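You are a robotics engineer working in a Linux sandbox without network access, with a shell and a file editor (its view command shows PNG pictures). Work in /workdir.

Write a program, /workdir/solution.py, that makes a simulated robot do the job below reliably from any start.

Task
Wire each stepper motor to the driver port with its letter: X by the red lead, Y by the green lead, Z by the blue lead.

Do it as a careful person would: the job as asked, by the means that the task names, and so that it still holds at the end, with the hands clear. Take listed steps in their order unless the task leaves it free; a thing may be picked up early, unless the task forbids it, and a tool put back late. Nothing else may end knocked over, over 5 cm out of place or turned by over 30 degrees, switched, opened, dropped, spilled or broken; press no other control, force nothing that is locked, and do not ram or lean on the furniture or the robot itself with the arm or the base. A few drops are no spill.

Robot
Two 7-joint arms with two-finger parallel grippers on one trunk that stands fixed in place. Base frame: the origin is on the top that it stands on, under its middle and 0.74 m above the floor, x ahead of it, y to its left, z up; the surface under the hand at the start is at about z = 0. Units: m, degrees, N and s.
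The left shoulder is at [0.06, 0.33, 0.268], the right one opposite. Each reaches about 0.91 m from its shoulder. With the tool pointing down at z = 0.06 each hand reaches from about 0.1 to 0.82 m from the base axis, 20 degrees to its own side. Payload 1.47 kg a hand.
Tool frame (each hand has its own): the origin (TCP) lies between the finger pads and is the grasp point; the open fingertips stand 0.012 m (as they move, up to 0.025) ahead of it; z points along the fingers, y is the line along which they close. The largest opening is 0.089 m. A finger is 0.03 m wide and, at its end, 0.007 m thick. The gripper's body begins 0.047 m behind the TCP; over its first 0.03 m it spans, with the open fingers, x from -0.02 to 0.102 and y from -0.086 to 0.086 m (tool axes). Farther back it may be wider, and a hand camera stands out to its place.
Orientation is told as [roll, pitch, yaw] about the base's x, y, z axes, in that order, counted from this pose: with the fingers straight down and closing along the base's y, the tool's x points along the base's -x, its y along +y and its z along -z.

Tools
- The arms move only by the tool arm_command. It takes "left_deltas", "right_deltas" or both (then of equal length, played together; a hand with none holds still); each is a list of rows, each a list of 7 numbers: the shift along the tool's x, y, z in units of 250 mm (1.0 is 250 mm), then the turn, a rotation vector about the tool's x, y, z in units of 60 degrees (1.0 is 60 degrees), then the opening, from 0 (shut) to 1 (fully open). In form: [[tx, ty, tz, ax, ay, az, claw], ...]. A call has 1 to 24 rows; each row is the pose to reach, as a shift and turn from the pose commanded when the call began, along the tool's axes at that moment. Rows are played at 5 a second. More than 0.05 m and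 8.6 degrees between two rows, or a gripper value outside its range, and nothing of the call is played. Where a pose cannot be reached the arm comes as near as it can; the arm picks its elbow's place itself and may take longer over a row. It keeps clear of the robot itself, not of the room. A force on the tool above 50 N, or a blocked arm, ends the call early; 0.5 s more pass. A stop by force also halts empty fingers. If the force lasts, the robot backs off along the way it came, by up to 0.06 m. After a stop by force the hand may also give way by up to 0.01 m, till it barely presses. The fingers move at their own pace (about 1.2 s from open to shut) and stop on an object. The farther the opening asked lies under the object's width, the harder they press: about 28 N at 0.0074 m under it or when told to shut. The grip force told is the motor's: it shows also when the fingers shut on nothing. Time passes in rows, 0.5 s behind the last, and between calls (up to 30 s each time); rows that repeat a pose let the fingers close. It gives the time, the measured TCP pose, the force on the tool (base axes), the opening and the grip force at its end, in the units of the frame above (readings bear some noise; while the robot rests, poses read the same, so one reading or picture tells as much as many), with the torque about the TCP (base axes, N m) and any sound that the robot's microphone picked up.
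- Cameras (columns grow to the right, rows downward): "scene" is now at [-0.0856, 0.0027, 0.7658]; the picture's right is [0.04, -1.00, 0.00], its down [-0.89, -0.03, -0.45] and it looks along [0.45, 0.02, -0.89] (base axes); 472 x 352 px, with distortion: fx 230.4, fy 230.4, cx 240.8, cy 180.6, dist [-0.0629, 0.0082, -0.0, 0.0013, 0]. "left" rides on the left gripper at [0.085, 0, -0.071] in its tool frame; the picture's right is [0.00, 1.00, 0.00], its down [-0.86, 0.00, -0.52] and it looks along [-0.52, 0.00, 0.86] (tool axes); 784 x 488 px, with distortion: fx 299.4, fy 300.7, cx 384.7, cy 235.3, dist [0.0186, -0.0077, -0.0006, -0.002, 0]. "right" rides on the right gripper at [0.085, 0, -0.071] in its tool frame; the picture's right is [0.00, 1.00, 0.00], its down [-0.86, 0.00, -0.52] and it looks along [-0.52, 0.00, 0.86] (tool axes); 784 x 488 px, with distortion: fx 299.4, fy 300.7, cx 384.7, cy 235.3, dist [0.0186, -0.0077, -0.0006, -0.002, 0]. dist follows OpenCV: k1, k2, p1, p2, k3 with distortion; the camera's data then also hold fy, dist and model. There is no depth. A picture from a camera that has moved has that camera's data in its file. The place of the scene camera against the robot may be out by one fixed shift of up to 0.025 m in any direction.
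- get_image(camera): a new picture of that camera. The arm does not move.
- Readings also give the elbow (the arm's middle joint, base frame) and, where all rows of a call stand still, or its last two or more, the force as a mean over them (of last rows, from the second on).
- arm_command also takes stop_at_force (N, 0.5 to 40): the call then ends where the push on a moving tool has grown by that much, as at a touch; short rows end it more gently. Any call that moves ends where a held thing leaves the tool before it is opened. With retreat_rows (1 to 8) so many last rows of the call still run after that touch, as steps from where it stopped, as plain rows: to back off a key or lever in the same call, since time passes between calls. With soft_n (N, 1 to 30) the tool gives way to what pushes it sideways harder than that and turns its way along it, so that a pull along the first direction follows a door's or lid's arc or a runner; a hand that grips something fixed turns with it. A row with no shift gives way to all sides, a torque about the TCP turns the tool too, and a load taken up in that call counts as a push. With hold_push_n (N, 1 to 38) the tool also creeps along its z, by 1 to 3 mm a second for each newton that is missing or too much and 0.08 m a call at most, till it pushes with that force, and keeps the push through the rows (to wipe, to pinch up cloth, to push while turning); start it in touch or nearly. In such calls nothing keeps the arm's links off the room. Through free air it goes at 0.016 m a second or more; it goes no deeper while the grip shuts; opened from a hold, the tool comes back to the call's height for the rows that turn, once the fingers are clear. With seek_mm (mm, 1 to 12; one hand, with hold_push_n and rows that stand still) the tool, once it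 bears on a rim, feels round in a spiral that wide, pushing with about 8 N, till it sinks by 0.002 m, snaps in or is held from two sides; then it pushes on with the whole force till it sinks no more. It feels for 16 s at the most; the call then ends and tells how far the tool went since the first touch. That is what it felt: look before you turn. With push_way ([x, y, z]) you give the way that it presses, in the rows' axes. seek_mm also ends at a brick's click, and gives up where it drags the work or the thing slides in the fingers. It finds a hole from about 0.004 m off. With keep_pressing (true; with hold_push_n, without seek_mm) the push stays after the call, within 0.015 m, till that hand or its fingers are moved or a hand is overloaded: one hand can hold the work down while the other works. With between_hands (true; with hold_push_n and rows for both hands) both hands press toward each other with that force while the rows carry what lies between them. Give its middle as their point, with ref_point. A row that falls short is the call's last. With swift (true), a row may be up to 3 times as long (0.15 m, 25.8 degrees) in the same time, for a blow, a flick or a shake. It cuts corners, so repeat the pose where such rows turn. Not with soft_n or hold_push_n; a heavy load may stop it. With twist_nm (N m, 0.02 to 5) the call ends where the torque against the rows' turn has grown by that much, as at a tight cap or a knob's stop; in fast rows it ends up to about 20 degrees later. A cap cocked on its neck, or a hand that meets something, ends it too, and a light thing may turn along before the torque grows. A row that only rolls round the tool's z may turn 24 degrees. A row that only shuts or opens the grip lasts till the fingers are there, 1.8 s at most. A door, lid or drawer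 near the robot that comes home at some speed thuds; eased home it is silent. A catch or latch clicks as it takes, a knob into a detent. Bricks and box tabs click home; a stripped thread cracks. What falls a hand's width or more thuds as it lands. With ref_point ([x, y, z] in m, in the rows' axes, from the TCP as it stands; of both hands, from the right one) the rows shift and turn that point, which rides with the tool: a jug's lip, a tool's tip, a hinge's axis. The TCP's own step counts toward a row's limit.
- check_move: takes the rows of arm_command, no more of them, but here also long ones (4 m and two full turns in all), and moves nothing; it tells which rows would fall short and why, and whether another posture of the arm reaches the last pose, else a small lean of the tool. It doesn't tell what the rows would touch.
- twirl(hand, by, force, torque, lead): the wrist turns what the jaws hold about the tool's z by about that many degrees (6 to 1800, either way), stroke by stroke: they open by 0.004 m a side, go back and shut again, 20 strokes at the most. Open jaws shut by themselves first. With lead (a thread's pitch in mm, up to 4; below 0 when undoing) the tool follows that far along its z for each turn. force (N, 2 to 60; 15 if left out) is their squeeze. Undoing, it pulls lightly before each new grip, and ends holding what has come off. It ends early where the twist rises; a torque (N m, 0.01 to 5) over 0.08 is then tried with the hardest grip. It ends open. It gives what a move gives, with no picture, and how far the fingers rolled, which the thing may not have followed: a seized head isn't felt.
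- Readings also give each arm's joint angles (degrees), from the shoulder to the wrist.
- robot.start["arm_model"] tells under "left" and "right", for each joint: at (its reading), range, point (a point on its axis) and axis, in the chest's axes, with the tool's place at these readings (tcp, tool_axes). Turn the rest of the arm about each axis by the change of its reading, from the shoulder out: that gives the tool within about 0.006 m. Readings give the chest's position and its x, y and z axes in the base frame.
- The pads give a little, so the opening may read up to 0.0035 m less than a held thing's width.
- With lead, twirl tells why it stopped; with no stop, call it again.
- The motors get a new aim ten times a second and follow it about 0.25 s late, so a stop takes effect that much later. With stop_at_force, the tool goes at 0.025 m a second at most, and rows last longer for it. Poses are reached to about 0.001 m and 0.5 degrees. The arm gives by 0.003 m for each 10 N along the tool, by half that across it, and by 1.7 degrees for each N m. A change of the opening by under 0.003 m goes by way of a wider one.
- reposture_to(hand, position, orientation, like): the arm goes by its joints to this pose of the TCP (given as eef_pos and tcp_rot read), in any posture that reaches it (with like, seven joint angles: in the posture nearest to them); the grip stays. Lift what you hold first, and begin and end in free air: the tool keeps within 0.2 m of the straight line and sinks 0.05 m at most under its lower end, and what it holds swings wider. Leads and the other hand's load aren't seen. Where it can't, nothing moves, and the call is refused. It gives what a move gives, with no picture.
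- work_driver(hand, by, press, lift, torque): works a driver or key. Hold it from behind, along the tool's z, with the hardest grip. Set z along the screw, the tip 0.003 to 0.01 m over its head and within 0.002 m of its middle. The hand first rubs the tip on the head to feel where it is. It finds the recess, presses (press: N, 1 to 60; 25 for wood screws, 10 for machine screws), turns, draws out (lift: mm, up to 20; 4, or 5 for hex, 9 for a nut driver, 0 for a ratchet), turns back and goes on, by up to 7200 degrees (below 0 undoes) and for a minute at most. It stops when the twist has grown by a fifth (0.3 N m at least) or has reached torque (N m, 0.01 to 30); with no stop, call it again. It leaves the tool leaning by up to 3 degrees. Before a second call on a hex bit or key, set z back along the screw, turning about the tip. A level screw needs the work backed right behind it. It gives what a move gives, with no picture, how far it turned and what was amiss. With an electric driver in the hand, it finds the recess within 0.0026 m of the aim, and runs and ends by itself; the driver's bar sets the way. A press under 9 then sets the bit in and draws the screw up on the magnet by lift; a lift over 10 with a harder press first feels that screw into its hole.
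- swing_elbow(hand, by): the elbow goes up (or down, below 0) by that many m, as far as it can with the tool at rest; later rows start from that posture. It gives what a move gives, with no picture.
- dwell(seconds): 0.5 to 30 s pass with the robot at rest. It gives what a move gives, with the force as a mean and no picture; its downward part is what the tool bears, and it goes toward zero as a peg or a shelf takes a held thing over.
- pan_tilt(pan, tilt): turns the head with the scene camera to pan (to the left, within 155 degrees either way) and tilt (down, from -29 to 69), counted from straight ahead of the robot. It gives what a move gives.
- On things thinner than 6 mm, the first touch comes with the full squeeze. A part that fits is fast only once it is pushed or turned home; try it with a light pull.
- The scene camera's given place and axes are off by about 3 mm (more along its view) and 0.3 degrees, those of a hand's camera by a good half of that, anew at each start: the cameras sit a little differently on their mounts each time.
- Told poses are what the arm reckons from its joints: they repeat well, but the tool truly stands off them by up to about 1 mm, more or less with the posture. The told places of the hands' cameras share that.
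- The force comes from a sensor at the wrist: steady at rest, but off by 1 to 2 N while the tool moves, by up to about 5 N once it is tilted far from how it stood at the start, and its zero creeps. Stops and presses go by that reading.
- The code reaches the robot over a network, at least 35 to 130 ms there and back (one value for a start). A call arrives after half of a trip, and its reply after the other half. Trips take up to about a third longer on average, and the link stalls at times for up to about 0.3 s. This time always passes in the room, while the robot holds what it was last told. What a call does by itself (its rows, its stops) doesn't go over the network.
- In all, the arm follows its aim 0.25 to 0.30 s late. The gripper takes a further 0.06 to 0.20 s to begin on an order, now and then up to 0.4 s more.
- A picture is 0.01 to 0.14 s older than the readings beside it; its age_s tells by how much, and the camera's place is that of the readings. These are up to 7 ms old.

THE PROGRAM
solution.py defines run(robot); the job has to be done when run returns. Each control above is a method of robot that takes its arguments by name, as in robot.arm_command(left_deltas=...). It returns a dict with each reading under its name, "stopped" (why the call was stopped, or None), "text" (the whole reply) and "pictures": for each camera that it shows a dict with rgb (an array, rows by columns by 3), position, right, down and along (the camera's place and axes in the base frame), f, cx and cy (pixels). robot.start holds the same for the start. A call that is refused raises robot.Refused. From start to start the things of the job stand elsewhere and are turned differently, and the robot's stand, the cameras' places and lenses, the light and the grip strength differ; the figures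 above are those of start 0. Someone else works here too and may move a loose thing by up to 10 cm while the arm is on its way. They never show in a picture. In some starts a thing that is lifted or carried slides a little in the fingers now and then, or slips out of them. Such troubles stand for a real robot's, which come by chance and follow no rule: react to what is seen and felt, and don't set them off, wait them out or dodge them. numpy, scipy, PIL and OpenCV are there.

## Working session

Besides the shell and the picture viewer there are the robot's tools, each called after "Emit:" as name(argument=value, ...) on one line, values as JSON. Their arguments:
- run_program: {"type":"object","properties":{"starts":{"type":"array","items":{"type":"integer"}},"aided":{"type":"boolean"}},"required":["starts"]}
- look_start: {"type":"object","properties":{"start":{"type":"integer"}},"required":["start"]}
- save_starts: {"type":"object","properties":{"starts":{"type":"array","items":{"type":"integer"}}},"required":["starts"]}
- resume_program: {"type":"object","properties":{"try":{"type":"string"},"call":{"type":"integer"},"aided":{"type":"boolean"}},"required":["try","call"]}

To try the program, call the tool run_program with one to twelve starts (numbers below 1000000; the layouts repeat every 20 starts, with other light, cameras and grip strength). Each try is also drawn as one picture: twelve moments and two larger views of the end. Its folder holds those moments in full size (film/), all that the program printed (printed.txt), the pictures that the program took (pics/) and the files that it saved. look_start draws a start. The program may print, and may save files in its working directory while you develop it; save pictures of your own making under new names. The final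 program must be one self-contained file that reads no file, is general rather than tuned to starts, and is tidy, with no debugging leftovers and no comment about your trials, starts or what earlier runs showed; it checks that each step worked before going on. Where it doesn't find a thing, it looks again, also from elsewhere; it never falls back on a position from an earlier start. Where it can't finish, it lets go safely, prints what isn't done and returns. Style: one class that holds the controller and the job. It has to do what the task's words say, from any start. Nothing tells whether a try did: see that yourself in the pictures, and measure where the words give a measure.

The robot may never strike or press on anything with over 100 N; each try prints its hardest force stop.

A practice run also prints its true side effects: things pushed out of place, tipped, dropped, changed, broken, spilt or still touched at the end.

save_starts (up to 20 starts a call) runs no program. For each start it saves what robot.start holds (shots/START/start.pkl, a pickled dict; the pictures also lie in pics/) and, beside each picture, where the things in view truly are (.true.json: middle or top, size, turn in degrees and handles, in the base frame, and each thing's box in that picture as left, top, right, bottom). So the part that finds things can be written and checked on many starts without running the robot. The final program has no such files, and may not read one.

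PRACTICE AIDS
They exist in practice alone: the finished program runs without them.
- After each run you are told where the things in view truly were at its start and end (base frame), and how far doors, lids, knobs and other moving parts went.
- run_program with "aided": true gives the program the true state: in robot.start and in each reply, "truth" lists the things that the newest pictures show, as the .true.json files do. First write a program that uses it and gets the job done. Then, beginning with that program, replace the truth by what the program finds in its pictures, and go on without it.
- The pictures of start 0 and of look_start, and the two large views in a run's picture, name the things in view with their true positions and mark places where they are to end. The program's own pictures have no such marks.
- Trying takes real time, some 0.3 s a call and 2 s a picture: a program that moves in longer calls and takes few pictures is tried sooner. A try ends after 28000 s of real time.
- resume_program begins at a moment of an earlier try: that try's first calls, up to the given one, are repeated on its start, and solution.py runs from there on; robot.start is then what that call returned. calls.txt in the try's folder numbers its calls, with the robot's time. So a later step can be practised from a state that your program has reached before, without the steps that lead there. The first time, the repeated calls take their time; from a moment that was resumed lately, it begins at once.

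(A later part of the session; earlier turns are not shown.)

View /workdir/view/a.png

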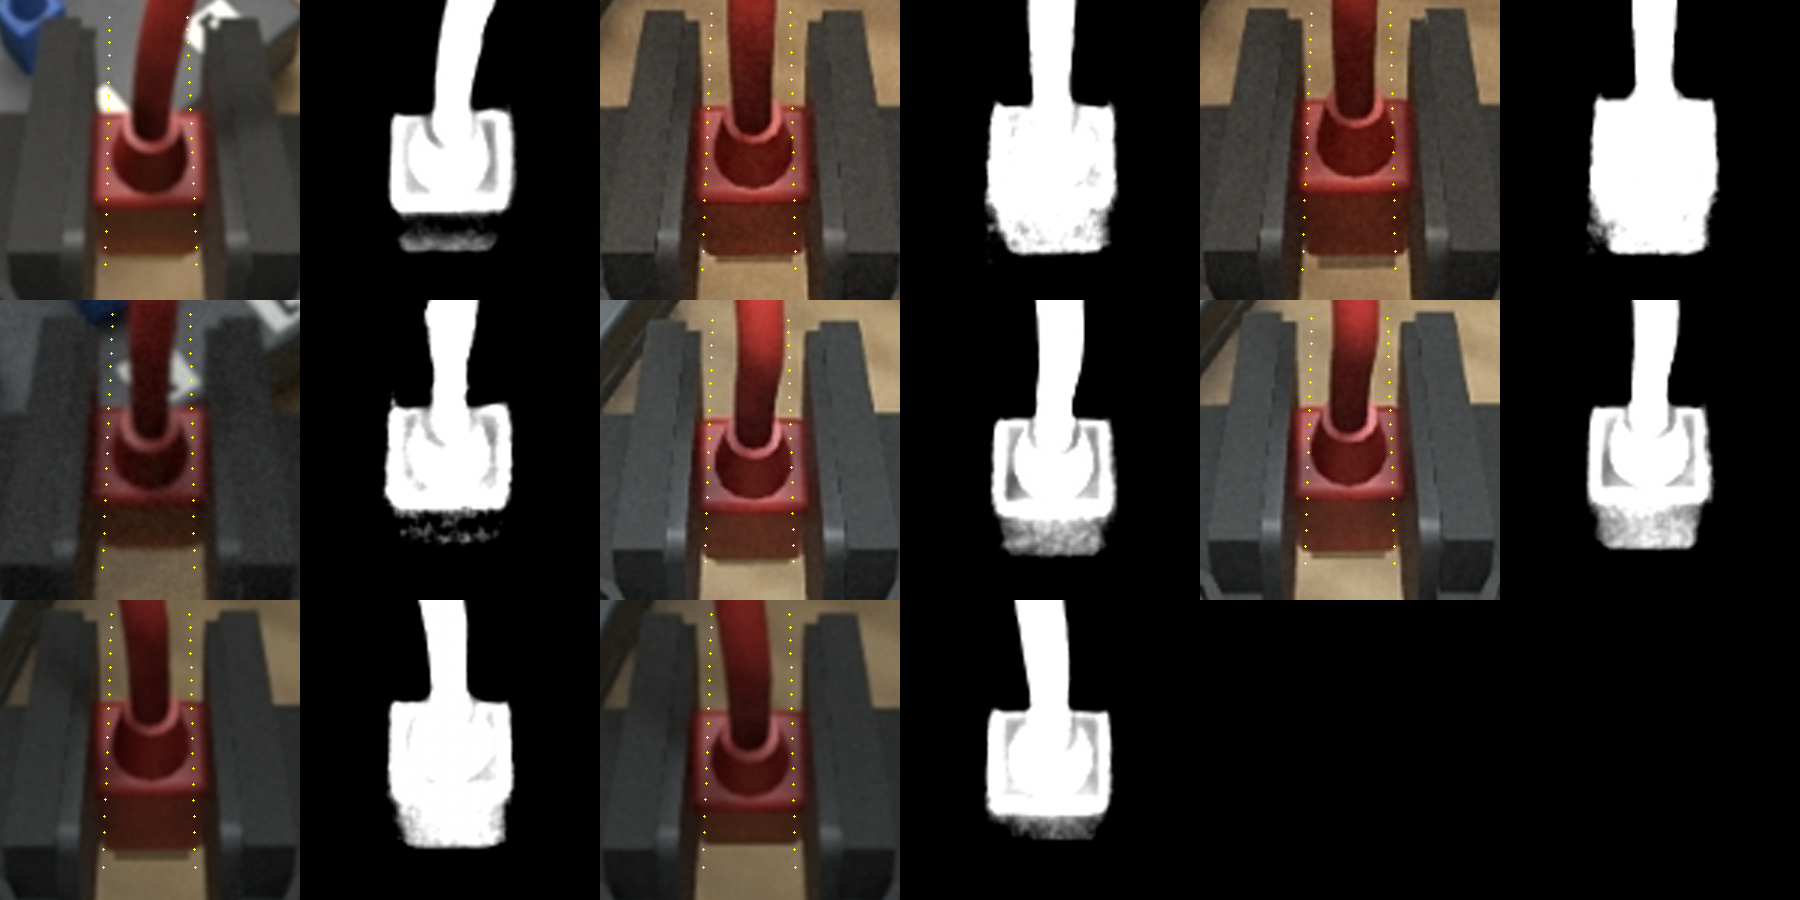

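```bash
cd /workdir; wc -l dev/*.py | tail -40; cat dev/job.py
```

```text
   428 dev/job_v1.py
   505 dev/job_v2.py
   517 dev/job_v3.py
   557 dev/job_v4.py
    24 dev/kin.py
    24 dev/lib.py
    12 dev/mont.py
     8 dev/pk.py
     9 dev/sheet.py
    19 dev/t1.py
    19 dev/t10.py
    20 dev/t11.py
     7 dev/t12.py
     8 dev/t13.py
    13 dev/t14.py
     7 dev/t15.py
    26 dev/t16.py
    21 dev/t17.py
    23 dev/t18.py
    28 dev/t19.py
    19 dev/t2.py
    28 dev/t20.py
    17 dev/t21.py
    17 dev/t22.py
    17 dev/t23.py
     8 dev/t24.py
    23 dev/t25.py
    23 dev/t26.py
     8 dev/t27.py
     9 dev/t28.py
    14 dev/t29.py
     9 dev/t3.py
    20 dev/t4.py
    23 dev/t5.py
    28 dev/t6.py
    27 dev/t7.py
    17 dev/t8.py
    25 dev/t9.py
   318 dev/vision.py
  4386 total


HANDS = {"right": -1, "left": 1}
LEADS = {"X": "red", "Y": "green", "Z": "blue"}
DESK = (np.array([0.05, -0.45, -0.005]), np.array([0.58, 0.52, 0.09]))
AJAR, LOOSE = 0.36, 0.29
PATIENCE = 16
# The hands' working poses: x, y of the left hand, y of the right hand, z, yaw toward the hand's own side, pitch.
STATIONS = {"lookout": (0.41, 0.20, -0.10, 0.31, 10, 33), "aside": (0.38, 0.52, -0.45, 0.38, 50, 10),
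            "watch": (0.46, 0.08, -0.08, 0.23, 50, 65), "catch": (0.393, -0.025, 0.025, 0.173, 50, 65),
            "wide": (0.40, 0.22, -0.18, 0.42, 65, 40), "pair": (0.42, 0.14, -0.06, 0.25, 45, 65)}
# A plug's pose in the tool frame when it is held ready to go in: the fingers lean to its metal tip and leave that free.
GRIP = np.array([-0.019, 0.0, 0.0237]), plug_axes(np.array([-0.9063, 0.0, 0.4226]), np.array([-0.4226, 0.0, -0.9063]))
AIR_VIEWS = (0.08, 0.065), (0.08, -0.065), (0.05,)


def other(hand):
    return "left" if hand == "right" else "right"


def placed(x, y, z, yaw, pitch):
    return np.array([x, y, z]), tool_axes(yaw, pitch)


def station(hand, name):
    x, left, right, z, yaw, pitch = STATIONS[name]
    return placed(x, left if hand == "left" else right, z, HANDS[hand] * yaw, pitch)


def shifted(pose, by):
    return pose[0] + by, pose[1]


def backed(pose, by, across=0.0, under=0.0):
    return shifted(pose, pose[1] @ [-under, across, -by])


def compose(pose, local):
    return pose[0] + pose[1] @ local[0], pose[1] @ local[1]


def inverse(pose):
    return -pose[1].T @ pose[0], pose[1].T


def middle_of(plug):
    return plug[0] - 0.0115 * plug[1][:, 0]


def catch_spot(hand):
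    return compose(station(hand, "catch"), GRIP)[0]


def hanging(hand, grip, yaw):
    """A pose from which the lead's lower plug hangs where the other hand can catch it."""
    axes = tool_axes(HANDS[hand] * yaw, 45 if grip[1][0, 0] > 0 else 10)
    outward = -axes @ grip[1][:, 0]
    bend = np.arccos(-outward[2])
    arc = 0.045 * ((1 - np.cos(bend)) * unit(outward * [1, 1, 0]) + (bend - np.sin(bend)) * UP)
    return catch_spot(other(hand)) - (axes @ grip[0] + 0.034 * outward + arc - 0.4 * UP), axes


def holding(hand, grip, root, yaw, rise):
    """The pose in which the cord leaves the held plug at root, turned by yaw toward the other hand and rising so steeply."""
    axes = tool_axes(HANDS[hand] * yaw, rise) @ DOWNWARD
    return compose((root + 0.034 * axes[:, 0], axes), inverse(grip))


def ways_up(hand, grip, end=130):
    """The two ways round by which the wrist can turn to the hanging pose."""
    return [[hanging(hand, grip, yaw), hanging(hand, grip, end)] for yaw in (80, 190)]


def desk_grasp(plug, near):
    """The pose in which to take a plug that lies, with the tool's x the way round that is nearer to near."""
    way = plug[1][:, 0] * np.sign(plug[1][:, 0] @ near)
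    place = middle_of(plug)
    return placed(*place[:2], max(place[2], 0.0065) + 0.0215, np.degrees(np.arctan2(-way[1], -way[0])), 0)


def air_grasp(plug):
    """The pose in which to take a hanging plug, and the degrees by which it is tipped to keep off cord and desk."""
    def tipped(angle):
        axes = plug[1] @ turn([0, np.radians(angle), 0])
        return compose((middle_of(plug) + 0.0115 * axes[:, 0], axes), inverse(GRIP))

    def slope(angle):
        return max(abs(tipped(angle)[1][2, 2] + 0.24) - 0.36, 0)

    angle = min(sorted(range(-75, 76, 5), key=abs), key=slope)
    return tipped(angle), angle


def lattice(low, high, step=0.012):
    return np.array(list(itertools.product(*(np.linspace(a, b, 2 + int((b - a) / step)) for a, b in zip(low, high)))))


HAND_POINTS = np.vstack([lattice((-0.015, -0.023, 0.0), (0.015, 0.023, 0.0252)),
                         lattice((-0.015, -0.04, -0.02), (0.015, 0.04, 0.0)),
                         lattice((-0.022, -0.06, -0.07), (0.022, 0.06, -0.035)),
                         lattice((-0.035, -0.05, -0.14), (0.035, 0.05, -0.08)),
                         lattice((0.075, -0.015, -0.095), (0.105, 0.015, -0.06))])


class Wiring:
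    """Takes each lead by both plugs, one in each hand, and seats them in the ports with its letter."""

    def __init__(self, robot):
        self.robot, self.state = robot, robot.start
        chest = np.array(self.state["chest position"]), np.array(self.state["chest axes"])
        self.arms = {hand: make_arm(self.state["arm_model"][hand], side, *chest) for hand, side in HANDS.items()}
        self.camera_shifts = {hand: camera_shift(self.state["pictures"][hand], *self.pose(hand), self.gap(hand))[0]
                              for hand in HANDS}
        self.openings = dict.fromkeys(HANDS, 1.0)
        self.grips = {}
        self.ready = set()
        self.rows = {}
        self.seated = set()
        self.letter = None
        self.setbacks = 0
        self.streak = 0

    # Controller

    def pose(self, hand):
        roll, pitch, yaw = self.state[hand + "_tcp_rot"]
        return np.array(self.state[hand + "_eef_pos"]), tool_axes(yaw, pitch, roll)

    def gap(self, hand):
        return self.state[hand + "_finger_gap"]

    def joints(self, hand):
        return np.array(self.state[hand + "_joint angles"])

    def deltas(self, ways):
        def row(hand, pose):
            shift, spin = compose(inverse(self.pose(hand)), pose)
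            return [*(shift / 0.25).tolist(), *(Rotation.from_matrix(spin).as_rotvec(degrees=True) / 60).tolist(),
                    self.openings[hand]]

        return {hand + "_deltas": [row(hand, pose) for pose in way] for hand, way in ways.items()}

    def take(self, reply):
        """Takes over the readings of a reply and checks that the plugs are still held."""
        self.state = reply
        self.ready = {hand for hand in self.ready if 0.014 < self.gap(hand) < 0.0165}
        if lost := [hand for hand in self.grips if self.gap(hand) < 0.002]:
            self.grips = {hand: grip for hand, grip in self.grips.items() if hand not in lost}
            raise RuntimeError("a plug slipped out of the fingers")

    def command(self, ways, **options):
        self.take(self.robot.arm_command(**self.deltas(ways), **options))

    def move(self, targets, step=0.035, touch=None):
        """Moves the hands together, each straight to its pose; False if a touch of that force ended the move."""
        guard = {"stop_at_force": touch or 7} if touch or self.grips.keys() & targets else {}
        count = max(len(between(self.pose(hand), pose, step)) for hand, pose in targets.items())
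        ways = {hand: between(self.pose(hand), pose, step, least=count) for hand, pose in targets.items()}
        for rows in np.array_split(range(count), math.ceil(count / (24 if touch else 10))):
            part = {hand: [way[row] for row in rows] for hand, way in ways.items()}
            if "every row is in reach" not in self.robot.check_move(**self.deltas(part))["text"]:
                raise RuntimeError("a pose is out of reach")
            self.command(part, **guard)
            if self.state["stopped"] and touch:
                return False
            if self.state["stopped"]:
                if len(self.grips) == 2:
                    self.let_go(min(HANDS, key=lambda hand: (hand in self.ready, self.pose(hand)[0][2])), 0.6)
                raise RuntimeError("a move was stopped")
            for hand in targets:
                self.mind_elbow(hand)
        return True

    def drift(self, hand):
        arm = self.arms[hand]
        return abs(elbow_swivel(arm, arm_frames(arm, self.joints(hand))[2])[0] - SWIVEL)

    def mind_elbow(self, hand):
        """Swings an elbow that has drifted back to its place, while the hand is in free air."""
        arm, joints = self.arms[hand], self.joints(hand)
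        goal = solve_arm(arm, self.pose(hand), joints, rounds=20)
        if goal is not None and self.drift(hand) > 10 and self.pose(hand)[0][2] > 0.07:
            rise = arm_frames(arm, goal)[2][3, 2] - arm_frames(arm, joints)[2][3, 2]
            with contextlib.suppress(self.robot.Refused):
                self.take(self.robot.swing_elbow(hand=hand, by=float(rise)))

    def spare(self, hand, way):
        return follow(self.arms[hand], self.joints(hand), [self.pose(hand)] + way)

    def travel(self, hand, way):
        """Brings the hand to the way's first pose, in a posture that can follow the rest."""
        arm = self.arms[hand]
        if self.drift(hand) > 30 or self.spare(hand, way) < min(8, spare_along(arm, way) - 2):
            angles = Rotation.from_matrix(way[0][1] @ DOWNWARD).as_euler("xyz", degrees=True)
            for swivel in (SWIVEL, SWIVEL - 15, SWIVEL + 15):
                if (joints := posture(arm, way[0], swivel)) is not None:
                    with contextlib.suppress(self.robot.Refused):
                        self.take(self.robot.reposture_to(hand=hand, position=way[0][0].tolist(),
                                                          orientation=angles.tolist(), like=joints.tolist()))
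                        break
        self.move({hand: way[0]})

    def withdraw(self, hand):
        """Draws a hand that is down among the things back along its fingers."""
        for back in (0.06, 0.0):
            if self.pose(hand)[0][2] < 0.13:
                with contextlib.suppress(RuntimeError, self.robot.Refused):
                    self.move({hand: shifted(backed(self.pose(hand), back), 0.07 * UP)}, 0.02)

    def set_fingers(self, hand, opening):
        self.openings[hand] = opening
        self.command({hand: [self.pose(hand)] * 2})

    def close_on(self, hand, plug):
        """Shuts the fingers and notes how the plug sits between them."""
        self.set_fingers(hand, 0.0)
        if self.gap(hand) < 0.009:
            self.open_and_back_off(hand, AJAR)
            raise RuntimeError("the fingers missed the plug")
        place, axes = compose(inverse(self.pose(hand)), plug)
        way = unit(axes[:, 0] * [1, 0, 1])
        self.grips[hand] = middle_of((place, axes)) * [1, 0, 1] + 0.0115 * way, plug_axes(way, -UP)

    def let_go(self, hand, opening):
        self.grips.pop(hand, None)
        self.ready.discard(hand)
        self.set_fingers(hand, opening)

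    def open_and_back_off(self, hand, opening):
        self.let_go(hand, opening)
        self.move({hand: backed(self.pose(hand), 0.05)}, 0.015)

    def look(self, hand):
        picture = self.robot.get_image(camera=hand)["pictures"][hand]
        return make_view(picture, self.pose(hand)[1] @ self.camera_shifts[hand])

    def look_round(self, hand, pose, *offsets):
        """Views from beside and behind a pose of the tool."""
        views = []
        for offset in offsets:
            self.move({hand: backed(pose, *offset)}, 0.03)
            views.append(self.look(hand))
        return views

    # Finding things

    def note_rows(self, views):
        """Notes where the rows of ports are now, as far as they show."""
        for kind, box in BOXES.items():
            rows = [row for view in views if (row := find_row(view, box))
                    and list(row.labels) == list(self.rows.get(kind, row).labels)]
            if rows:
                self.rows[kind] = max(rows, key=lambda row: row.score)

    def vary(self, *choices):
        """Another one of the choices after each setback."""
        return choices[self.setbacks % len(choices)]

    def survey(self):
        """Looks down on the work with both hands, from another place after each setback."""
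        for hand, side in HANDS.items():
            offset = self.vary((0, 0, 0), (0.03, 0.06 * side, 0), (-0.03, 0.02 * side, 0.05))
            self.travel(hand, [shifted(station(hand, "lookout"), offset)])
        views = [self.look(hand) for hand in HANDS]
        self.note_rows(views)
        if len(self.rows) < len(BOXES):
            raise RuntimeError("the labels are not in sight")
        if missing := {port for port in self.seated if not self.stands_in(views, *port)}:
            self.seated -= missing
            raise RuntimeError("a plug is no longer in its port")
        return views

    def seat(self, letter, kind):
        """The pose of a plug that is home in that port."""
        row = self.rows[kind]
        ahead = level(row.yaw)[0]
        return row.labels[letter] - BOXES[kind].setback * ahead + 0.002 * UP, plug_axes(-UP, ahead)

    def stands_in(self, views, letter, kind):
        body = self.seat(letter, kind)[0] + np.linspace(0.006, 0.028, 8)[:, None] * UP
        return any(sample(colour_mask(view, LEADS[letter]), project(view, body)).mean() > 0.5 for view in views)

    def done(self, letter):
        return [kind for kind in BOXES if (letter, kind) in self.seated]

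    def clearance(self, pose):
        """How far a hand at that pose stays from the rig, the driver and the seated plugs."""
        blocks = [(self.rows["driver"], (-0.0215, 0.0), (0.034, 0.088, 0.034)),
                  (self.rows["motor"], (-0.0143, -0.027), (0.032, 0.19, 0.039))]
        blocks = [(row.middle, row.yaw, offset, half) for row, offset, half in blocks]
        blocks += [(label, self.rows["motor"].yaw, (-0.0143, -0.052), (0.021, 0.021, 0.072))
                   for label in self.rows["motor"].labels.values()]
        blocks += [(self.seat(*port)[0], self.rows[port[1]].yaw, (0.0, 0.0), (0.007, 0.008, 0.072)) for port in self.seated]
        points = pose[0] + HAND_POINTS @ pose[1].T
        distances = []
        for middle, yaw, offset, half in blocks:
            local = np.column_stack([(points - middle) @ np.transpose(level(yaw)) - offset, points[:, 2]])
            distances.append(np.min(np.max(np.abs(local) - half, axis=1)))
        return min(distances)

    def nearest_plug(self, views, place, reach, limit=0.12):
        """The pose of the lead's plug that is nearest to place, from all views or else from any two of them."""
        for some in [views, *itertools.combinations(views[::-1], 2)]:
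            if plugs := find_plugs(some, LEADS[self.letter], place - reach, place + reach, limit):
                return min(plugs, key=lambda plug: np.linalg.norm(plug[0] - place))
        raise RuntimeError(f"the {LEADS[self.letter]} plug is not where it was expected")

    # Taking a lead

    def pick(self, views):
        """Picks one plug of the loose lead off the desk and lifts it."""
< truncated lines 353-356 >
..., 0.28 * UP), grasp, shifted(grasp, 0.32 * UP)]
            room = self.clearance(grasp)
            for onward in ways_up(hand, compose(inverse(grasp), plug)) + [[]] if room > 0.002 else ():
                if (spare := spare_along(self.arms[hand], way + onward)) > 0:
                    score = min(spare, 20) / (1 if onward else 6) + 4 * sign + 600 * min(room, 0.025)
                    options.append((score, hand, plug, way + onward))
        if not options:
            raise RuntimeError(f"no {LEADS[self.letter]} plug lies free")
        _, hand, plug, way = max(options, key=lambda option: option[0])
        self.travel(other(hand), [station(other(hand), "aside")])
        self.openings[hand] = AJAR
        self.travel(hand, way)
        grasp = way[1]
        inward = np.sign(grasp[1][:, 1] @ ([0.45, 0.07, 0.0] - grasp[0]))
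        views = self.look_round(hand, grasp, (0.12, 0.09 * inward, 0.03), (0.12, -0.04 * inward, 0.03), (0.05,))
        plug = self.nearest_plug(views, middle_of(plug), 0.025)
        grasp = desk_grasp(plug, grasp[1][:, 0])
        self.move({hand: shifted(grasp, 0.018 * UP)}, 0.015)
        self.move({hand: grasp}, 0.004, touch=6)
        self.close_on(hand, plug)
        self.move({hand: way[2]}, 0.025)

    def hang(self, hand):
        """Lifts the held plug till the rest of the lead hangs free."""
        way = max(ways_up(hand, self.grips[hand], self.vary(130, 165, 100)), key=lambda way: self.spare(hand, way))
        if self.pose(hand)[0][2] < 0.24:
            self.move({hand: shifted(self.pose(hand), 0.12 * UP)}, 0.025)
        if self.pose(hand)[0][2] < 0.44:
            self.travel(other(hand), [station(other(hand), "aside")])
            self.travel(hand, way)
        self.move({hand: way[1]}, 0.025)

    def present(self, hand, plug):
        """Turns and shifts the holding hand till the hanging plug shows this hand a broad face."""
        holder, options = other(hand), []
        spot = catch_spot(hand)
        spot[2] = np.clip(plug[0][2], spot[2] - 0.01, spot[2] + 0.02)
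        for spin, sign in itertools.product(range(-100, 101, 10), (1, -1)):
            change = turn(np.radians(spin) * UP)
            motion = spot - change @ plug[0], change
            hold, offered = compose(motion, self.pose(holder)), compose(motion, (plug[0], plug[1] * [1, sign, sign]))
            grasp, tipped = air_grasp(offered)
            stray = np.degrees(np.arccos(np.clip(grasp[1][:, 2] @ station(hand, "catch")[1][:, 2], -1, 1)))
            if stray < 50:
                way = [backed(grasp, *offset) for offset in AIR_VIEWS] + [grasp]
                spare = min(self.spare(holder, [hold]), self.spare(hand, way))
                steep = max(-grasp[1][2, 2] - 0.5, 0)
                if spare > 0:
                    options.append((3 * min(spare, 15) - stray - abs(spin) / 10 - 150 * steep - 50 * bool(tipped), hold, offered))
        if not options:
            raise RuntimeError("the plug hangs too far askew")
        _, hold, offered = max(options, key=lambda option: option[0])
        self.move({holder: hold}, 0.015)
        self.take(self.robot.dwell(seconds=2))
        return offered

    def catch(self, hand):
        """Lets the lead hang from the other hand and takes its lower plug, if possible ready to go in."""
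        holder, watch = other(hand), station(hand, "watch")
        self.openings[hand] = AJAR
        self.hang(holder)
        self.travel(hand, [shifted(watch, [0.0, 0.1 * HANDS[hand], 0.05]), watch, station(hand, "catch"), station(hand, "pair")])
        self.take(self.robot.dwell(seconds=3))
        views = self.look_round(hand, watch, (0.0, 0.06), (0.0, -0.06))
        plug = self.nearest_plug(views, catch_spot(hand), np.array([0.15, 0.15, 0.1]))
        self.move({hand: watch}, 0.025)
        offered = self.present(hand, plug)
        views = self.look_round(hand, air_grasp(offered)[0], *AIR_VIEWS)
        place, axes = self.nearest_plug(views, middle_of(offered), 0.03, 0.07)
        facing = max(np.vstack([axes.T[1:], -axes.T[1:]]), key=lambda face: face @ offered[1][:, 2])
        plug = place, plug_axes(axes[:, 0], facing)
        grasp, tipped = air_grasp(plug)
        self.move({hand: backed(grasp, 0.03)}, 0.02)
        self.move({hand: grasp}, 0.01)
        self.close_on(hand, plug)
        if not 0.014 < self.gap(hand) < 0.0165:
            self.open_and_back_off(hand, AJAR)
            raise RuntimeError("the hanging plug would not sit in the fingers")
        if -10 <= tipped <= 0:
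            self.ready.add(hand)
        self.move({holder: shifted(hanging(holder, self.grips[holder], 130), -0.02 * UP),
                   hand: shifted(station(hand, "catch"), 0.02 * UP)}, 0.02)
        if len(self.ready) == 2:
            self.move({holder: station(holder, "wide"), hand: station(hand, "pair")}, 0.025)
            self.move({holder: station(holder, "pair")}, 0.025)

    def let_hang(self, hand):
        """Draws the lead straight between the hands, then lets this hand's plug hang from the other one."""
        holder = other(hand)
        apart = {each: holding(each, self.grips[each], [0.4, 0.158 * side, 0.36], 90, 12) for each, side in HANDS.items()}
        self.move(apart, 0.025)
        self.command({hand: [apart[hand]] * 24}, hold_push_n=5, push_way=(HANDS[hand] * apart[hand][1][1]).tolist())
        self.move({hand: apart[hand]}, 0.025)
        below = holding(hand, self.grips[hand], catch_spot(hand) + [0.0, 0.05 * HANDS[hand], 0.065], 70, 55)
        self.move({hand: below, holder: hanging(holder, self.grips[holder], 80)}, 0.025)
        self.open_and_back_off(hand, 0.6)

    def put_down(self):
        """Lays the held lead on the desk before the driver and lets go."""
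        x = self.rows["driver"].middle[0] + 0.11
        tethered = len(self.grips) + len(self.done(self.letter)) > 1
        with contextlib.suppress(RuntimeError, self.robot.Refused):
            for hand in HANDS.keys() - self.grips:
                self.travel(hand, [station(hand, "aside")])
            for y, z in ((0.12, 0.2), (0.12, 0.03)) if tethered else ((-0.08, 0.4), (0.2, 0.03)):
                self.move({hand: holding(hand, grip, [x, y * HANDS[hand], z], 90, 25) for hand, grip in self.grips.items()})
        for hand in list(self.grips):
            self.let_go(hand, 0.5)

    # Plugging in

    def waiting(self, hand, y, yaw):
        return placed(self.rows["driver"].middle[0] + 0.055, y, 0.15, yaw * HANDS[hand], 65)

    def way_in(self, hand, kind, grip):
        """The tool's poses before the driver, above the port and with the plug home."""
        home = compose(self.seat(self.letter, kind), inverse(grip))
        anchor = self.seat(self.letter, "motor")[0][1]
        y = np.clip(home[0][1] + 0.02 * HANDS[hand], anchor - 0.16, anchor + 0.16)
        return [self.waiting(hand, y, 25), shifted(home, 0.055 * UP), home]

    def approach(self, hand, kind, grip):
        """Brings the hand before the driver with the other one beside it, and looks at the ports and the grips."""
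        before = self.way_in(hand, kind, grip)[0]
        self.move({hand: before, other(hand): self.waiting(other(hand), before[0][1] - 0.19 * HANDS[hand], 40)}, 0.025)
        views = {each: self.look(each) for each in HANDS}
        self.note_rows(views.values())
        for each in list(self.ready):
            self.check_grip(each, views[each])

    def check_grip(self, hand, view):
        """Corrects for a plug that has slid a little in the fingers; one that slid far must be taken anew."""
        place, axes = self.grips[hand]
        shift = held_plug_shift(view, LEADS[self.letter], *compose(self.pose(hand), (place, axes)))
        if shift is None or abs(shift) > 0.005:
            self.ready.remove(hand)
            raise RuntimeError("a plug sits badly in the fingers")
        self.grips[hand] = place - shift * axes[:, 2], axes

    def sight_label(self, view, kind):
        """Takes the port's place from its label at close range, unless a cord covers that."""
        row = self.rows[kind]
        label = find_label(view, BOXES[kind], row.labels[self.letter], row.yaw, 0.008)
        if label.score > 0.7 and max(label.letters, key=label.letters.get) == self.letter:
            row.labels[self.letter] = label.place
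        elif label.score > 0.85:
            raise RuntimeError(f"the {kind}'s {self.letter} label is not where it was")

    def lay_slack(self, hand):
        """Swings the plug round behind the rig, so that the cord's slack comes to lie clear of the free ports."""
        x, y, _ = self.seat(self.letter, "motor")[0]
        for ahead, z, pitch in ((0.04, 0.29, 30), (-0.05, 0.22, 22), (-0.05, 0.15, 22), (0.07, 0.15, 50)):
            self.move({hand: placed(x + ahead, y + 0.075 * HANDS[hand], z, 0, pitch)}, 0.025)

    def press(self, hand, way, force, **options):
        self.command({hand: way}, hold_push_n=force, push_way=(-UP @ self.pose(hand)[1]).tolist(), **options)

    def push_home(self, hand, home, aside):
        """Sets the plug down aside of the port, slides it there, and presses; True once it snaps."""
        if not self.move({hand: shifted(home, aside + 0.022 * UP)}, 0.005, touch=8):
            return False
        self.move({hand: shifted(home, aside + (0.005 if np.any(aside) else -0.002) * UP)}, 0.002, touch=5)
        if np.any(aside):
            self.press(hand, between(self.pose(hand), shifted(self.pose(hand), -aside), 0.0015), 3)
        for force, within, feel in ((16, 0.015, {}), (16, 0.015, {"seek_mm": 4}), (24, 0.008, {})):
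            if self.state.get("heard") != "snap" and self.pose(hand)[0][2] < home[0][2] + within:
                self.press(hand, [self.pose(hand)] * 8, force, **feel)
        return self.state.get("heard") == "snap"

    def insert(self, hand, kind):
        """Seats the hand's plug in the port with its letter and lets go."""
        self.approach(hand, kind, self.grips[hand])
        if kind == "driver" and len(self.seated) < 2 * len(LEADS) - 1:
            self.lay_slack(hand)
        before, above, home = self.way_in(hand, kind, self.grips[hand])
        self.move({hand: above}, 0.02)
        view = self.look(hand)
        self.check_grip(hand, view)
        self.sight_label(view, kind)
        home = self.way_in(hand, kind, self.grips[hand])[-1]
        # Sliding in from the side shoves away a cord that lies over the port.
        aside = np.dot([(0, 0), (0.018, 0.01), (0.018, -0.01)][self.streak % 3], level(self.rows[kind].yaw))
        if not self.push_home(hand, home, aside):
            if self.streak % 3 == 2:
                self.ready.discard(hand)
            self.move({hand: shifted(self.pose(hand), 0.04 * UP)}, 0.004, touch=15)
            raise RuntimeError("the plug did not snap home")
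        self.seated.add((self.letter, kind))
        self.open_and_back_off(hand, LOOSE)
        self.move({hand: shifted(before, 0.03 * UP)}, 0.025)

    def unplug(self, kind):
        """Takes the lead's seated plug out again, to get at its other one."""
        free = [hand for hand in HANDS if hand not in self.grips]
        hand = max(free, key=lambda hand: spare_along(self.arms[hand], self.way_in(hand, kind, GRIP)))
        for each in free:
            self.openings[each] = LOOSE
            self.travel(each, [station(each, "pair")])
        self.approach(hand, kind, GRIP)
        self.move({hand: backed(self.way_in(hand, kind, GRIP)[-1], 0.045)}, 0.02)
        self.sight_label(self.look(hand), kind)
        before, above, home = self.way_in(hand, kind, GRIP)
        self.move({hand: home}, 0.005, touch=6)
        self.close_on(hand, self.seat(self.letter, kind))
        self.move({hand: shifted(home, 0.02 * UP)}, 0.002, touch=25)
        self.seated.remove((self.letter, kind))
        self.ready.add(hand)
        self.move({hand: above}, 0.01)
        self.move({hand: before}, 0.02)

    # The job

    def next_lead(self, letters, views):
        """The lead that lies over the driver if there is one, else the one with the shortest span."""
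        row = self.rows["driver"]
        ahead, left = level(row.yaw)
        top = row.middle + lattice((-0.05, -0.08, 0.003), (0.005, 0.08, 0.02), 0.004) @ np.array([ahead, left, UP])

        def urgency(letter):
            seen = np.min([sample(colour_mask(view, LEADS[letter]), project(view, top)) for view in views], axis=0)
            span = np.linalg.norm(self.seat(letter, "motor")[0] - self.seat(letter, "driver")[0])
            return float(np.sum(seen > 0.5) > 8) - span

        return max(letters, key=urgency)

    def motor_hand(self):
        """The hand on the motor's side; in doubt the one that leaves the slack on the far side of the ports yet to fill."""
        motor, driver = (self.seat(self.letter, kind)[0][1] for kind in ("motor", "driver"))
        later = [self.seat(letter, "driver")[0][1] - driver for letter in LEADS if not self.done(letter)]
        return "left" if motor - driver + 1.5 * np.mean(later) > 0 else "right"

    def step(self):
        """Does the next thing that the state of the work calls for; False once nothing is left."""
        done = self.done(self.letter)
        if len(done) == 1 and self.ready:
            self.insert(*self.ready, *(set(BOXES) - set(done)))
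        elif len(done) == 1:
            self.unplug(*done)
        elif len(self.ready) == 2:
            self.insert(self.motor_hand(), "motor")
        elif len(self.grips) == 2:
            self.let_hang(next(hand for hand in self.grips if hand not in self.ready))
        elif self.grips:
            self.catch(other(*self.grips))
        else:
            views = self.survey()
            letters = [letter for letter in LEADS if len(self.done(letter)) < len(BOXES)]
            if not letters:
                return False
            self.letter = self.next_lead(letters, views)
            if not self.done(self.letter):
                self.pick(views)
        return True

    def tidy(self):
        """After a setback: frees the hands, and lays down a lead that keeps resisting."""
        if self.grips and (self.streak % 5 == 0 or self.setbacks >= PATIENCE):
            self.put_down()
        for hand in HANDS:
            self.withdraw(hand)

    def run(self):
        while self.setbacks < PATIENCE:
            try:
                if not self.step():
                    print("All three motors are wired.")
                    return
                self.streak = 0
            except (RuntimeError, self.robot.Refused) as setback:
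                print(f"Setback: {setback}.")
                self.setbacks += 1
                self.streak += 1
                self.tidy()
        for letter, kind in itertools.product(LEADS, BOXES):
            if kind not in self.done(letter):
                print(f"Not done: the {LEADS[letter]} lead is not in the {kind}'s {letter} port.")


def run(robot):
    Wiring(robot).run()
```

```bash
cd /workdir; cat dev/arm.py; cat dev/debug.py; cat dev/build.sh; cat dev/ed.py; cat dev/lg.sh
```

```text
# Degrees by which an elbow is kept outward from its highest place: clear of the cords and of things on the desk.
SWIVEL = 45


def between(start, end, step=0.04, angle=8.0, least=1):
    """Evenly spaced poses on the straight way from one pose to another, without the first."""
    spin = cv2.Rodrigues(start[1].T @ end[1])[0][:, 0]
    count = max(least, math.ceil(np.linalg.norm(end[0] - start[0]) / step), math.ceil(np.degrees(np.linalg.norm(spin)) / angle))
    return [(start[0] + (end[0] - start[0]) * k / count, start[1] @ turn(spin * k / count)) for k in range(1, count + 1)]


def make_arm(model, side, chest, chest_axes):
    return SimpleNamespace(side=side, at=np.array(model["at"]), limits=np.array(model["range"]).T,
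                           points=chest + np.array(model["point"]) @ chest_axes, axes=unit(np.array(model["axis"]) @ chest_axes),
                           tcp=chest + np.array(model["tcp"]) @ chest_axes, tool=(np.array(model["tool_axes"]) @ chest_axes).T)


def arm_frames(arm, joints):
    """The tool's place and axes, and a point and the direction of each joint's axis."""
    spin, shift, points, axes = np.eye(3), np.zeros(3), [], []
    for point, axis, change in zip(arm.points, arm.axes, np.radians(joints - arm.at)):
        points.append(spin @ point + shift)
        axes.append(spin @ axis)
        spin = spin @ turn(axis * change)
        shift = points[-1] - spin @ point
    return spin @ arm.tcp + shift, spin @ arm.tool, np.array(points), np.array(axes)


def elbow_swivel(arm, points):
    """The elbow's angle about the line from shoulder to wrist, and the way in which it moves as that grows."""
    line, elbow = unit(points[5] - points[0]), points[3] - points[0]
    outward = unit(np.cross(UP, line)) * arm.side
    return np.degrees(np.arctan2(elbow @ outward, elbow @ np.cross(line, outward) * arm.side)), np.cross(elbow, line) * arm.side


def solve_arm(arm, pose, joints, swivel=SWIVEL, rounds=8):
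    """Joint angles near the given ones that bring the tool to the pose and the elbow to that swivel, or None."""
    for _ in range(rounds):
        place, tool, points, axes = arm_frames(arm, joints)
        angle, swing = elbow_swivel(arm, points)
        error = np.concatenate([pose[0] - place, 0.3 * cv2.Rodrigues(pose[1] @ tool.T)[0][:, 0],
                                [np.radians(swivel - angle) * np.linalg.norm(swing)]])
        if np.linalg.norm(error) < 0.002:
            return joints
        jacobian = np.vstack([np.cross(axes, place - points).T, 0.3 * axes.T,
                              np.cross(axes, points[3] - points) @ unit(swing) * (np.arange(7) < 3)])
        change = jacobian.T @ np.linalg.solve(jacobian @ jacobian.T + 1e-4 * np.eye(7), error)
        joints = joints + np.degrees(change) * min(1.0, 0.4 / np.abs(change).max())
    return None


def posture(arm, pose, swivel=SWIVEL):
    """The joint angles in which the arm works at that pose, or None."""
    offset = pose[0] - arm.points[0]
    bearing = np.degrees(np.arctan2(offset[1], offset[0])) * arm.axes[0, 2]
    joints = solve_arm(arm, pose, np.array([bearing - 70, 45, 70, 110, 0, 80, 0]), swivel, 40)
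    return None if joints is None else (joints + 180) % 360 - 180


def comfort(arm, joints):
    """Degrees to spare before a joint's end, an upright upper arm, a stretched arm or a straight wrist."""
    return min(*(joints - arm.limits[0]), *(arm.limits[1] - joints), joints[1], joints[3] - 30, joints[5] - 10)


def follow(arm, joints, way):
    """The least that the arm has to spare as it goes along the way from these joint angles."""
    spare = math.inf
    for pose in [way[0]] + [pose for leg in itertools.pairwise(way) for pose in between(*leg, 0.07, 20.0)]:
        joints = joints if joints is None else solve_arm(arm, pose, joints)
        if joints is None or (spare := min(spare, comfort(arm, joints))) <= 0:
            return 0.0
    return spare


def spare_along(arm, way):
    return follow(arm, posture(arm, way[0]), way)


DEV_PATIENCE, DEV_SEATS = 6, 9
import pickle, traceback, sys, time
np.set_printoptions(precision=1, suppress=True, linewidth=250)


class Spy:
    def __init__(self, robot):
        self._r = robot; self.start = robot.start; self.Refused = robot.Refused
        self.f = open("log.txt", "w"); self.n = 0; self.calls = 0; self.job = None; self.t0 = time.process_time()

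    def log(self, *a):
        print(*a, file=self.f, flush=True)

    def where(self):
        names = [f.name for f in traceback.extract_stack() if hasattr(Wiring, f.name) and f.name not in ("run", "command", "move", "look", "__init__", "wire", "step", "take", "look_round")]
        return ">".join(names)

    def __getattr__(self, name):
        def call(**k):
            self.calls += 1
            try:
                r = getattr(self._r, name)(**k)
            except Exception as e:
                self.log(self.calls, self.where(), name, "REFUSED", e); raise
            head = f"{self.calls} {self.where()}"
            if name == "check_move":
                if "every row" not in r["text"]:
                    self.log(head, "CHECK", r["text"][:260])
            elif name == "get_image":
                self.n += 1; j = self.job
                keep = dict(r, state={a: b for a, b in j.state.items() if a not in ("pictures", "arm_model")}, shift=j.camera_shifts, grips=dict(j.grips), rows={a: vars(b) for a, b in j.rows.items()})
                pickle.dump(keep, open(f"{self.n:03d}_{self.where().split('>')[0]}_{k['camera'][0]}.pkl", "wb"))
                self.log(head, "PIC", self.n, k["camera"])
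                if "catch" in self.where() and r.get("truth"):
                    self.log("     true", [(t["centre"], t["yaw"], t["tilt"]) for t in r["truth"] if t["name"] == LEADS[j.letter] + " plug" and t["centre"][2] < 0.3])
                for h in j.grips:
                    p, R = compose(j.pose(h), j.grips[h]); c = p - 0.0047 * R[:, 0]
                    T = [t for t in r.get("truth") or [] if t["name"].endswith("plug") and np.linalg.norm(t["centre"] - c) < 0.03]
                    for t in T:
                        self.log("     held", h, "true-believed(tool mm)", (t["centre"] - c) @ j.pose(h)[1] * 1000, "tilt", t["tilt"], "believed", round(np.degrees(np.arccos(abs(R[2, 0]))), 1))
            else:
                hands = [h for h in HANDS if h + "_deltas" in k or k.get("hand") == h]
                out = [f"{h[0]} {np.array(r[h + '_eef_pos']) * 1000} {np.int32(np.round(r[h + '_tcp_rot']))} F{np.array(r[h + '_ft_force'])} g{r[h + '_finger_gap'] * 1000:.1f} j{np.int32(r[h + '_joint angles'])} s{elbow_swivel(self.job.arms[h], arm_frames(self.job.arms[h], np.array(r[h + '_joint angles']))[2])[0]:.0f}" for h in hands]
                opts = {a: b for a, b in k.items() if a in ("stop_at_force", "hold_push_n", "seek_mm", "soft_n")}
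                self.log(head, "" if name == "arm_command" else name, " | ".join(out), opts or "", (r.get("stopped") or "")[:90], ("HEARD " + str(r["heard"])) if r.get("heard") else "", f"t{r['t']}")
            return r
        return call


def watch(name, show):
    inner = globals()[name]

    def outer(*a, **k):
        r = inner(*a, **k)
        if sys._getframe(1).f_code.co_name not in ("find_plugs", "find_row"):
            SPY.log("    ", name, show(r, *a))
        return r
    globals()[name] = outer


def plug_text(p):
    return f"{p.place * 1000} a{p.axes[:, 0] * 100} w{p.axes[:, 1] * 100} m{p.misfit:.3f}"


FITS = []
_fit_plug = fit_plug


def fit_plug(*a):
    FITS.append(_fit_plug(*a)); return FITS[-1]


def found_text(r, *a):
    t = " | ".join(plug_text(next(f for f in FITS if f.place is p[0])) for p in r) or f"none; best {min([f.misfit for f in FITS], default=9):.3f}"
    FITS.clear(); return t


watch("find_plugs", found_text)
watch("held_plug_shift", lambda r, *a: r and round(r * 1000, 1))
watch("find_row", lambda r, *a: r and f"{''.join(r.labels)} {r.middle * 1000} yaw {r.yaw:.1f} s{r.score:.2f}")
watch("find_label", lambda r, v, b, p, *a: f"{(r.place - p) * 1000} s{r.score:.2f} " + " ".join(f"{c}{s:.2f}" for c, s in r.letters.items()))


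def print(*a, file=None, _print=print, **k):
    if file is None and "SPY" in globals():
        SPY.log("!!!!", *a)
    _print(*a, file=file, **k)


_stands = Wiring.stands_in


def stands(self, views, letter, kind):
    body = self.seat(letter, kind)[0] + np.linspace(0.006, 0.028, 8)[:, None] * UP
    SPY.log("     stands", letter, kind, [round(float(sample(colour_mask(v, LEADS[letter]), project(v, body)).mean()), 2) for v in views])
    return _stands(self, views, letter, kind)


Wiring.stands_in = stands


def PATIENCE_DEV():
    globals()["PATIENCE"] = DEV_PATIENCE
    step = Wiring.step

    def limited(self):
        if len(self.seated) >= DEV_SEATS:
            self.survey(); return False
        return step(self)
    Wiring.step = limited


def run(robot):
    global SPY
    SPY = Spy(robot)
    SPY.job = job = Wiring(SPY)
    try:
        PATIENCE_DEV()
        job.run()
    except Exception:
        SPY.log(traceback.format_exc()); print(traceback.format_exc()[-500:])
    SPY.log("cpu", time.process_time() - SPY.t0)
cd /workdir
if [ "$1" = final ]; then cat dev/vision.py dev/arm.py dev/job.py > solution.py; else cat dev/vision.py dev/arm.py dev/job.py dev/debug.py > solution.py; fi
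python3 -m py_compile solution.py
class Ed:
    def __init__(self,p): self.p=p; self.s=open(p).read()
    def rep(self,a,b):
        assert self.s.count(a)==1,(self.s.count(a),a)
        self.s=self.s.replace(a,b)
    def cut(self,a,b,new):
        i=self.s.index(a); j=self.s.index(b,i) if b else len(self.s)
        self.s=self.s[:i]+new+self.s[j:]
    def save(self): open(self.p,'w').write(self.s)
# compact log view: run [pattern]
sed -E 's/ +/ /g; s/\[ /[/g; s/ \]/]/g; s/the force on the tool changed.*( t[0-9.]+)$/FORCE\1/; s/it sank and bears.*(HEARD.*)$/sank \1/; s/.stop_at_force./saf/; s/.hold_push_n./push/' /workdir/runs/$1/log.txt | grep -E "${2:-.}" | cut -c1-${3:-210}
```

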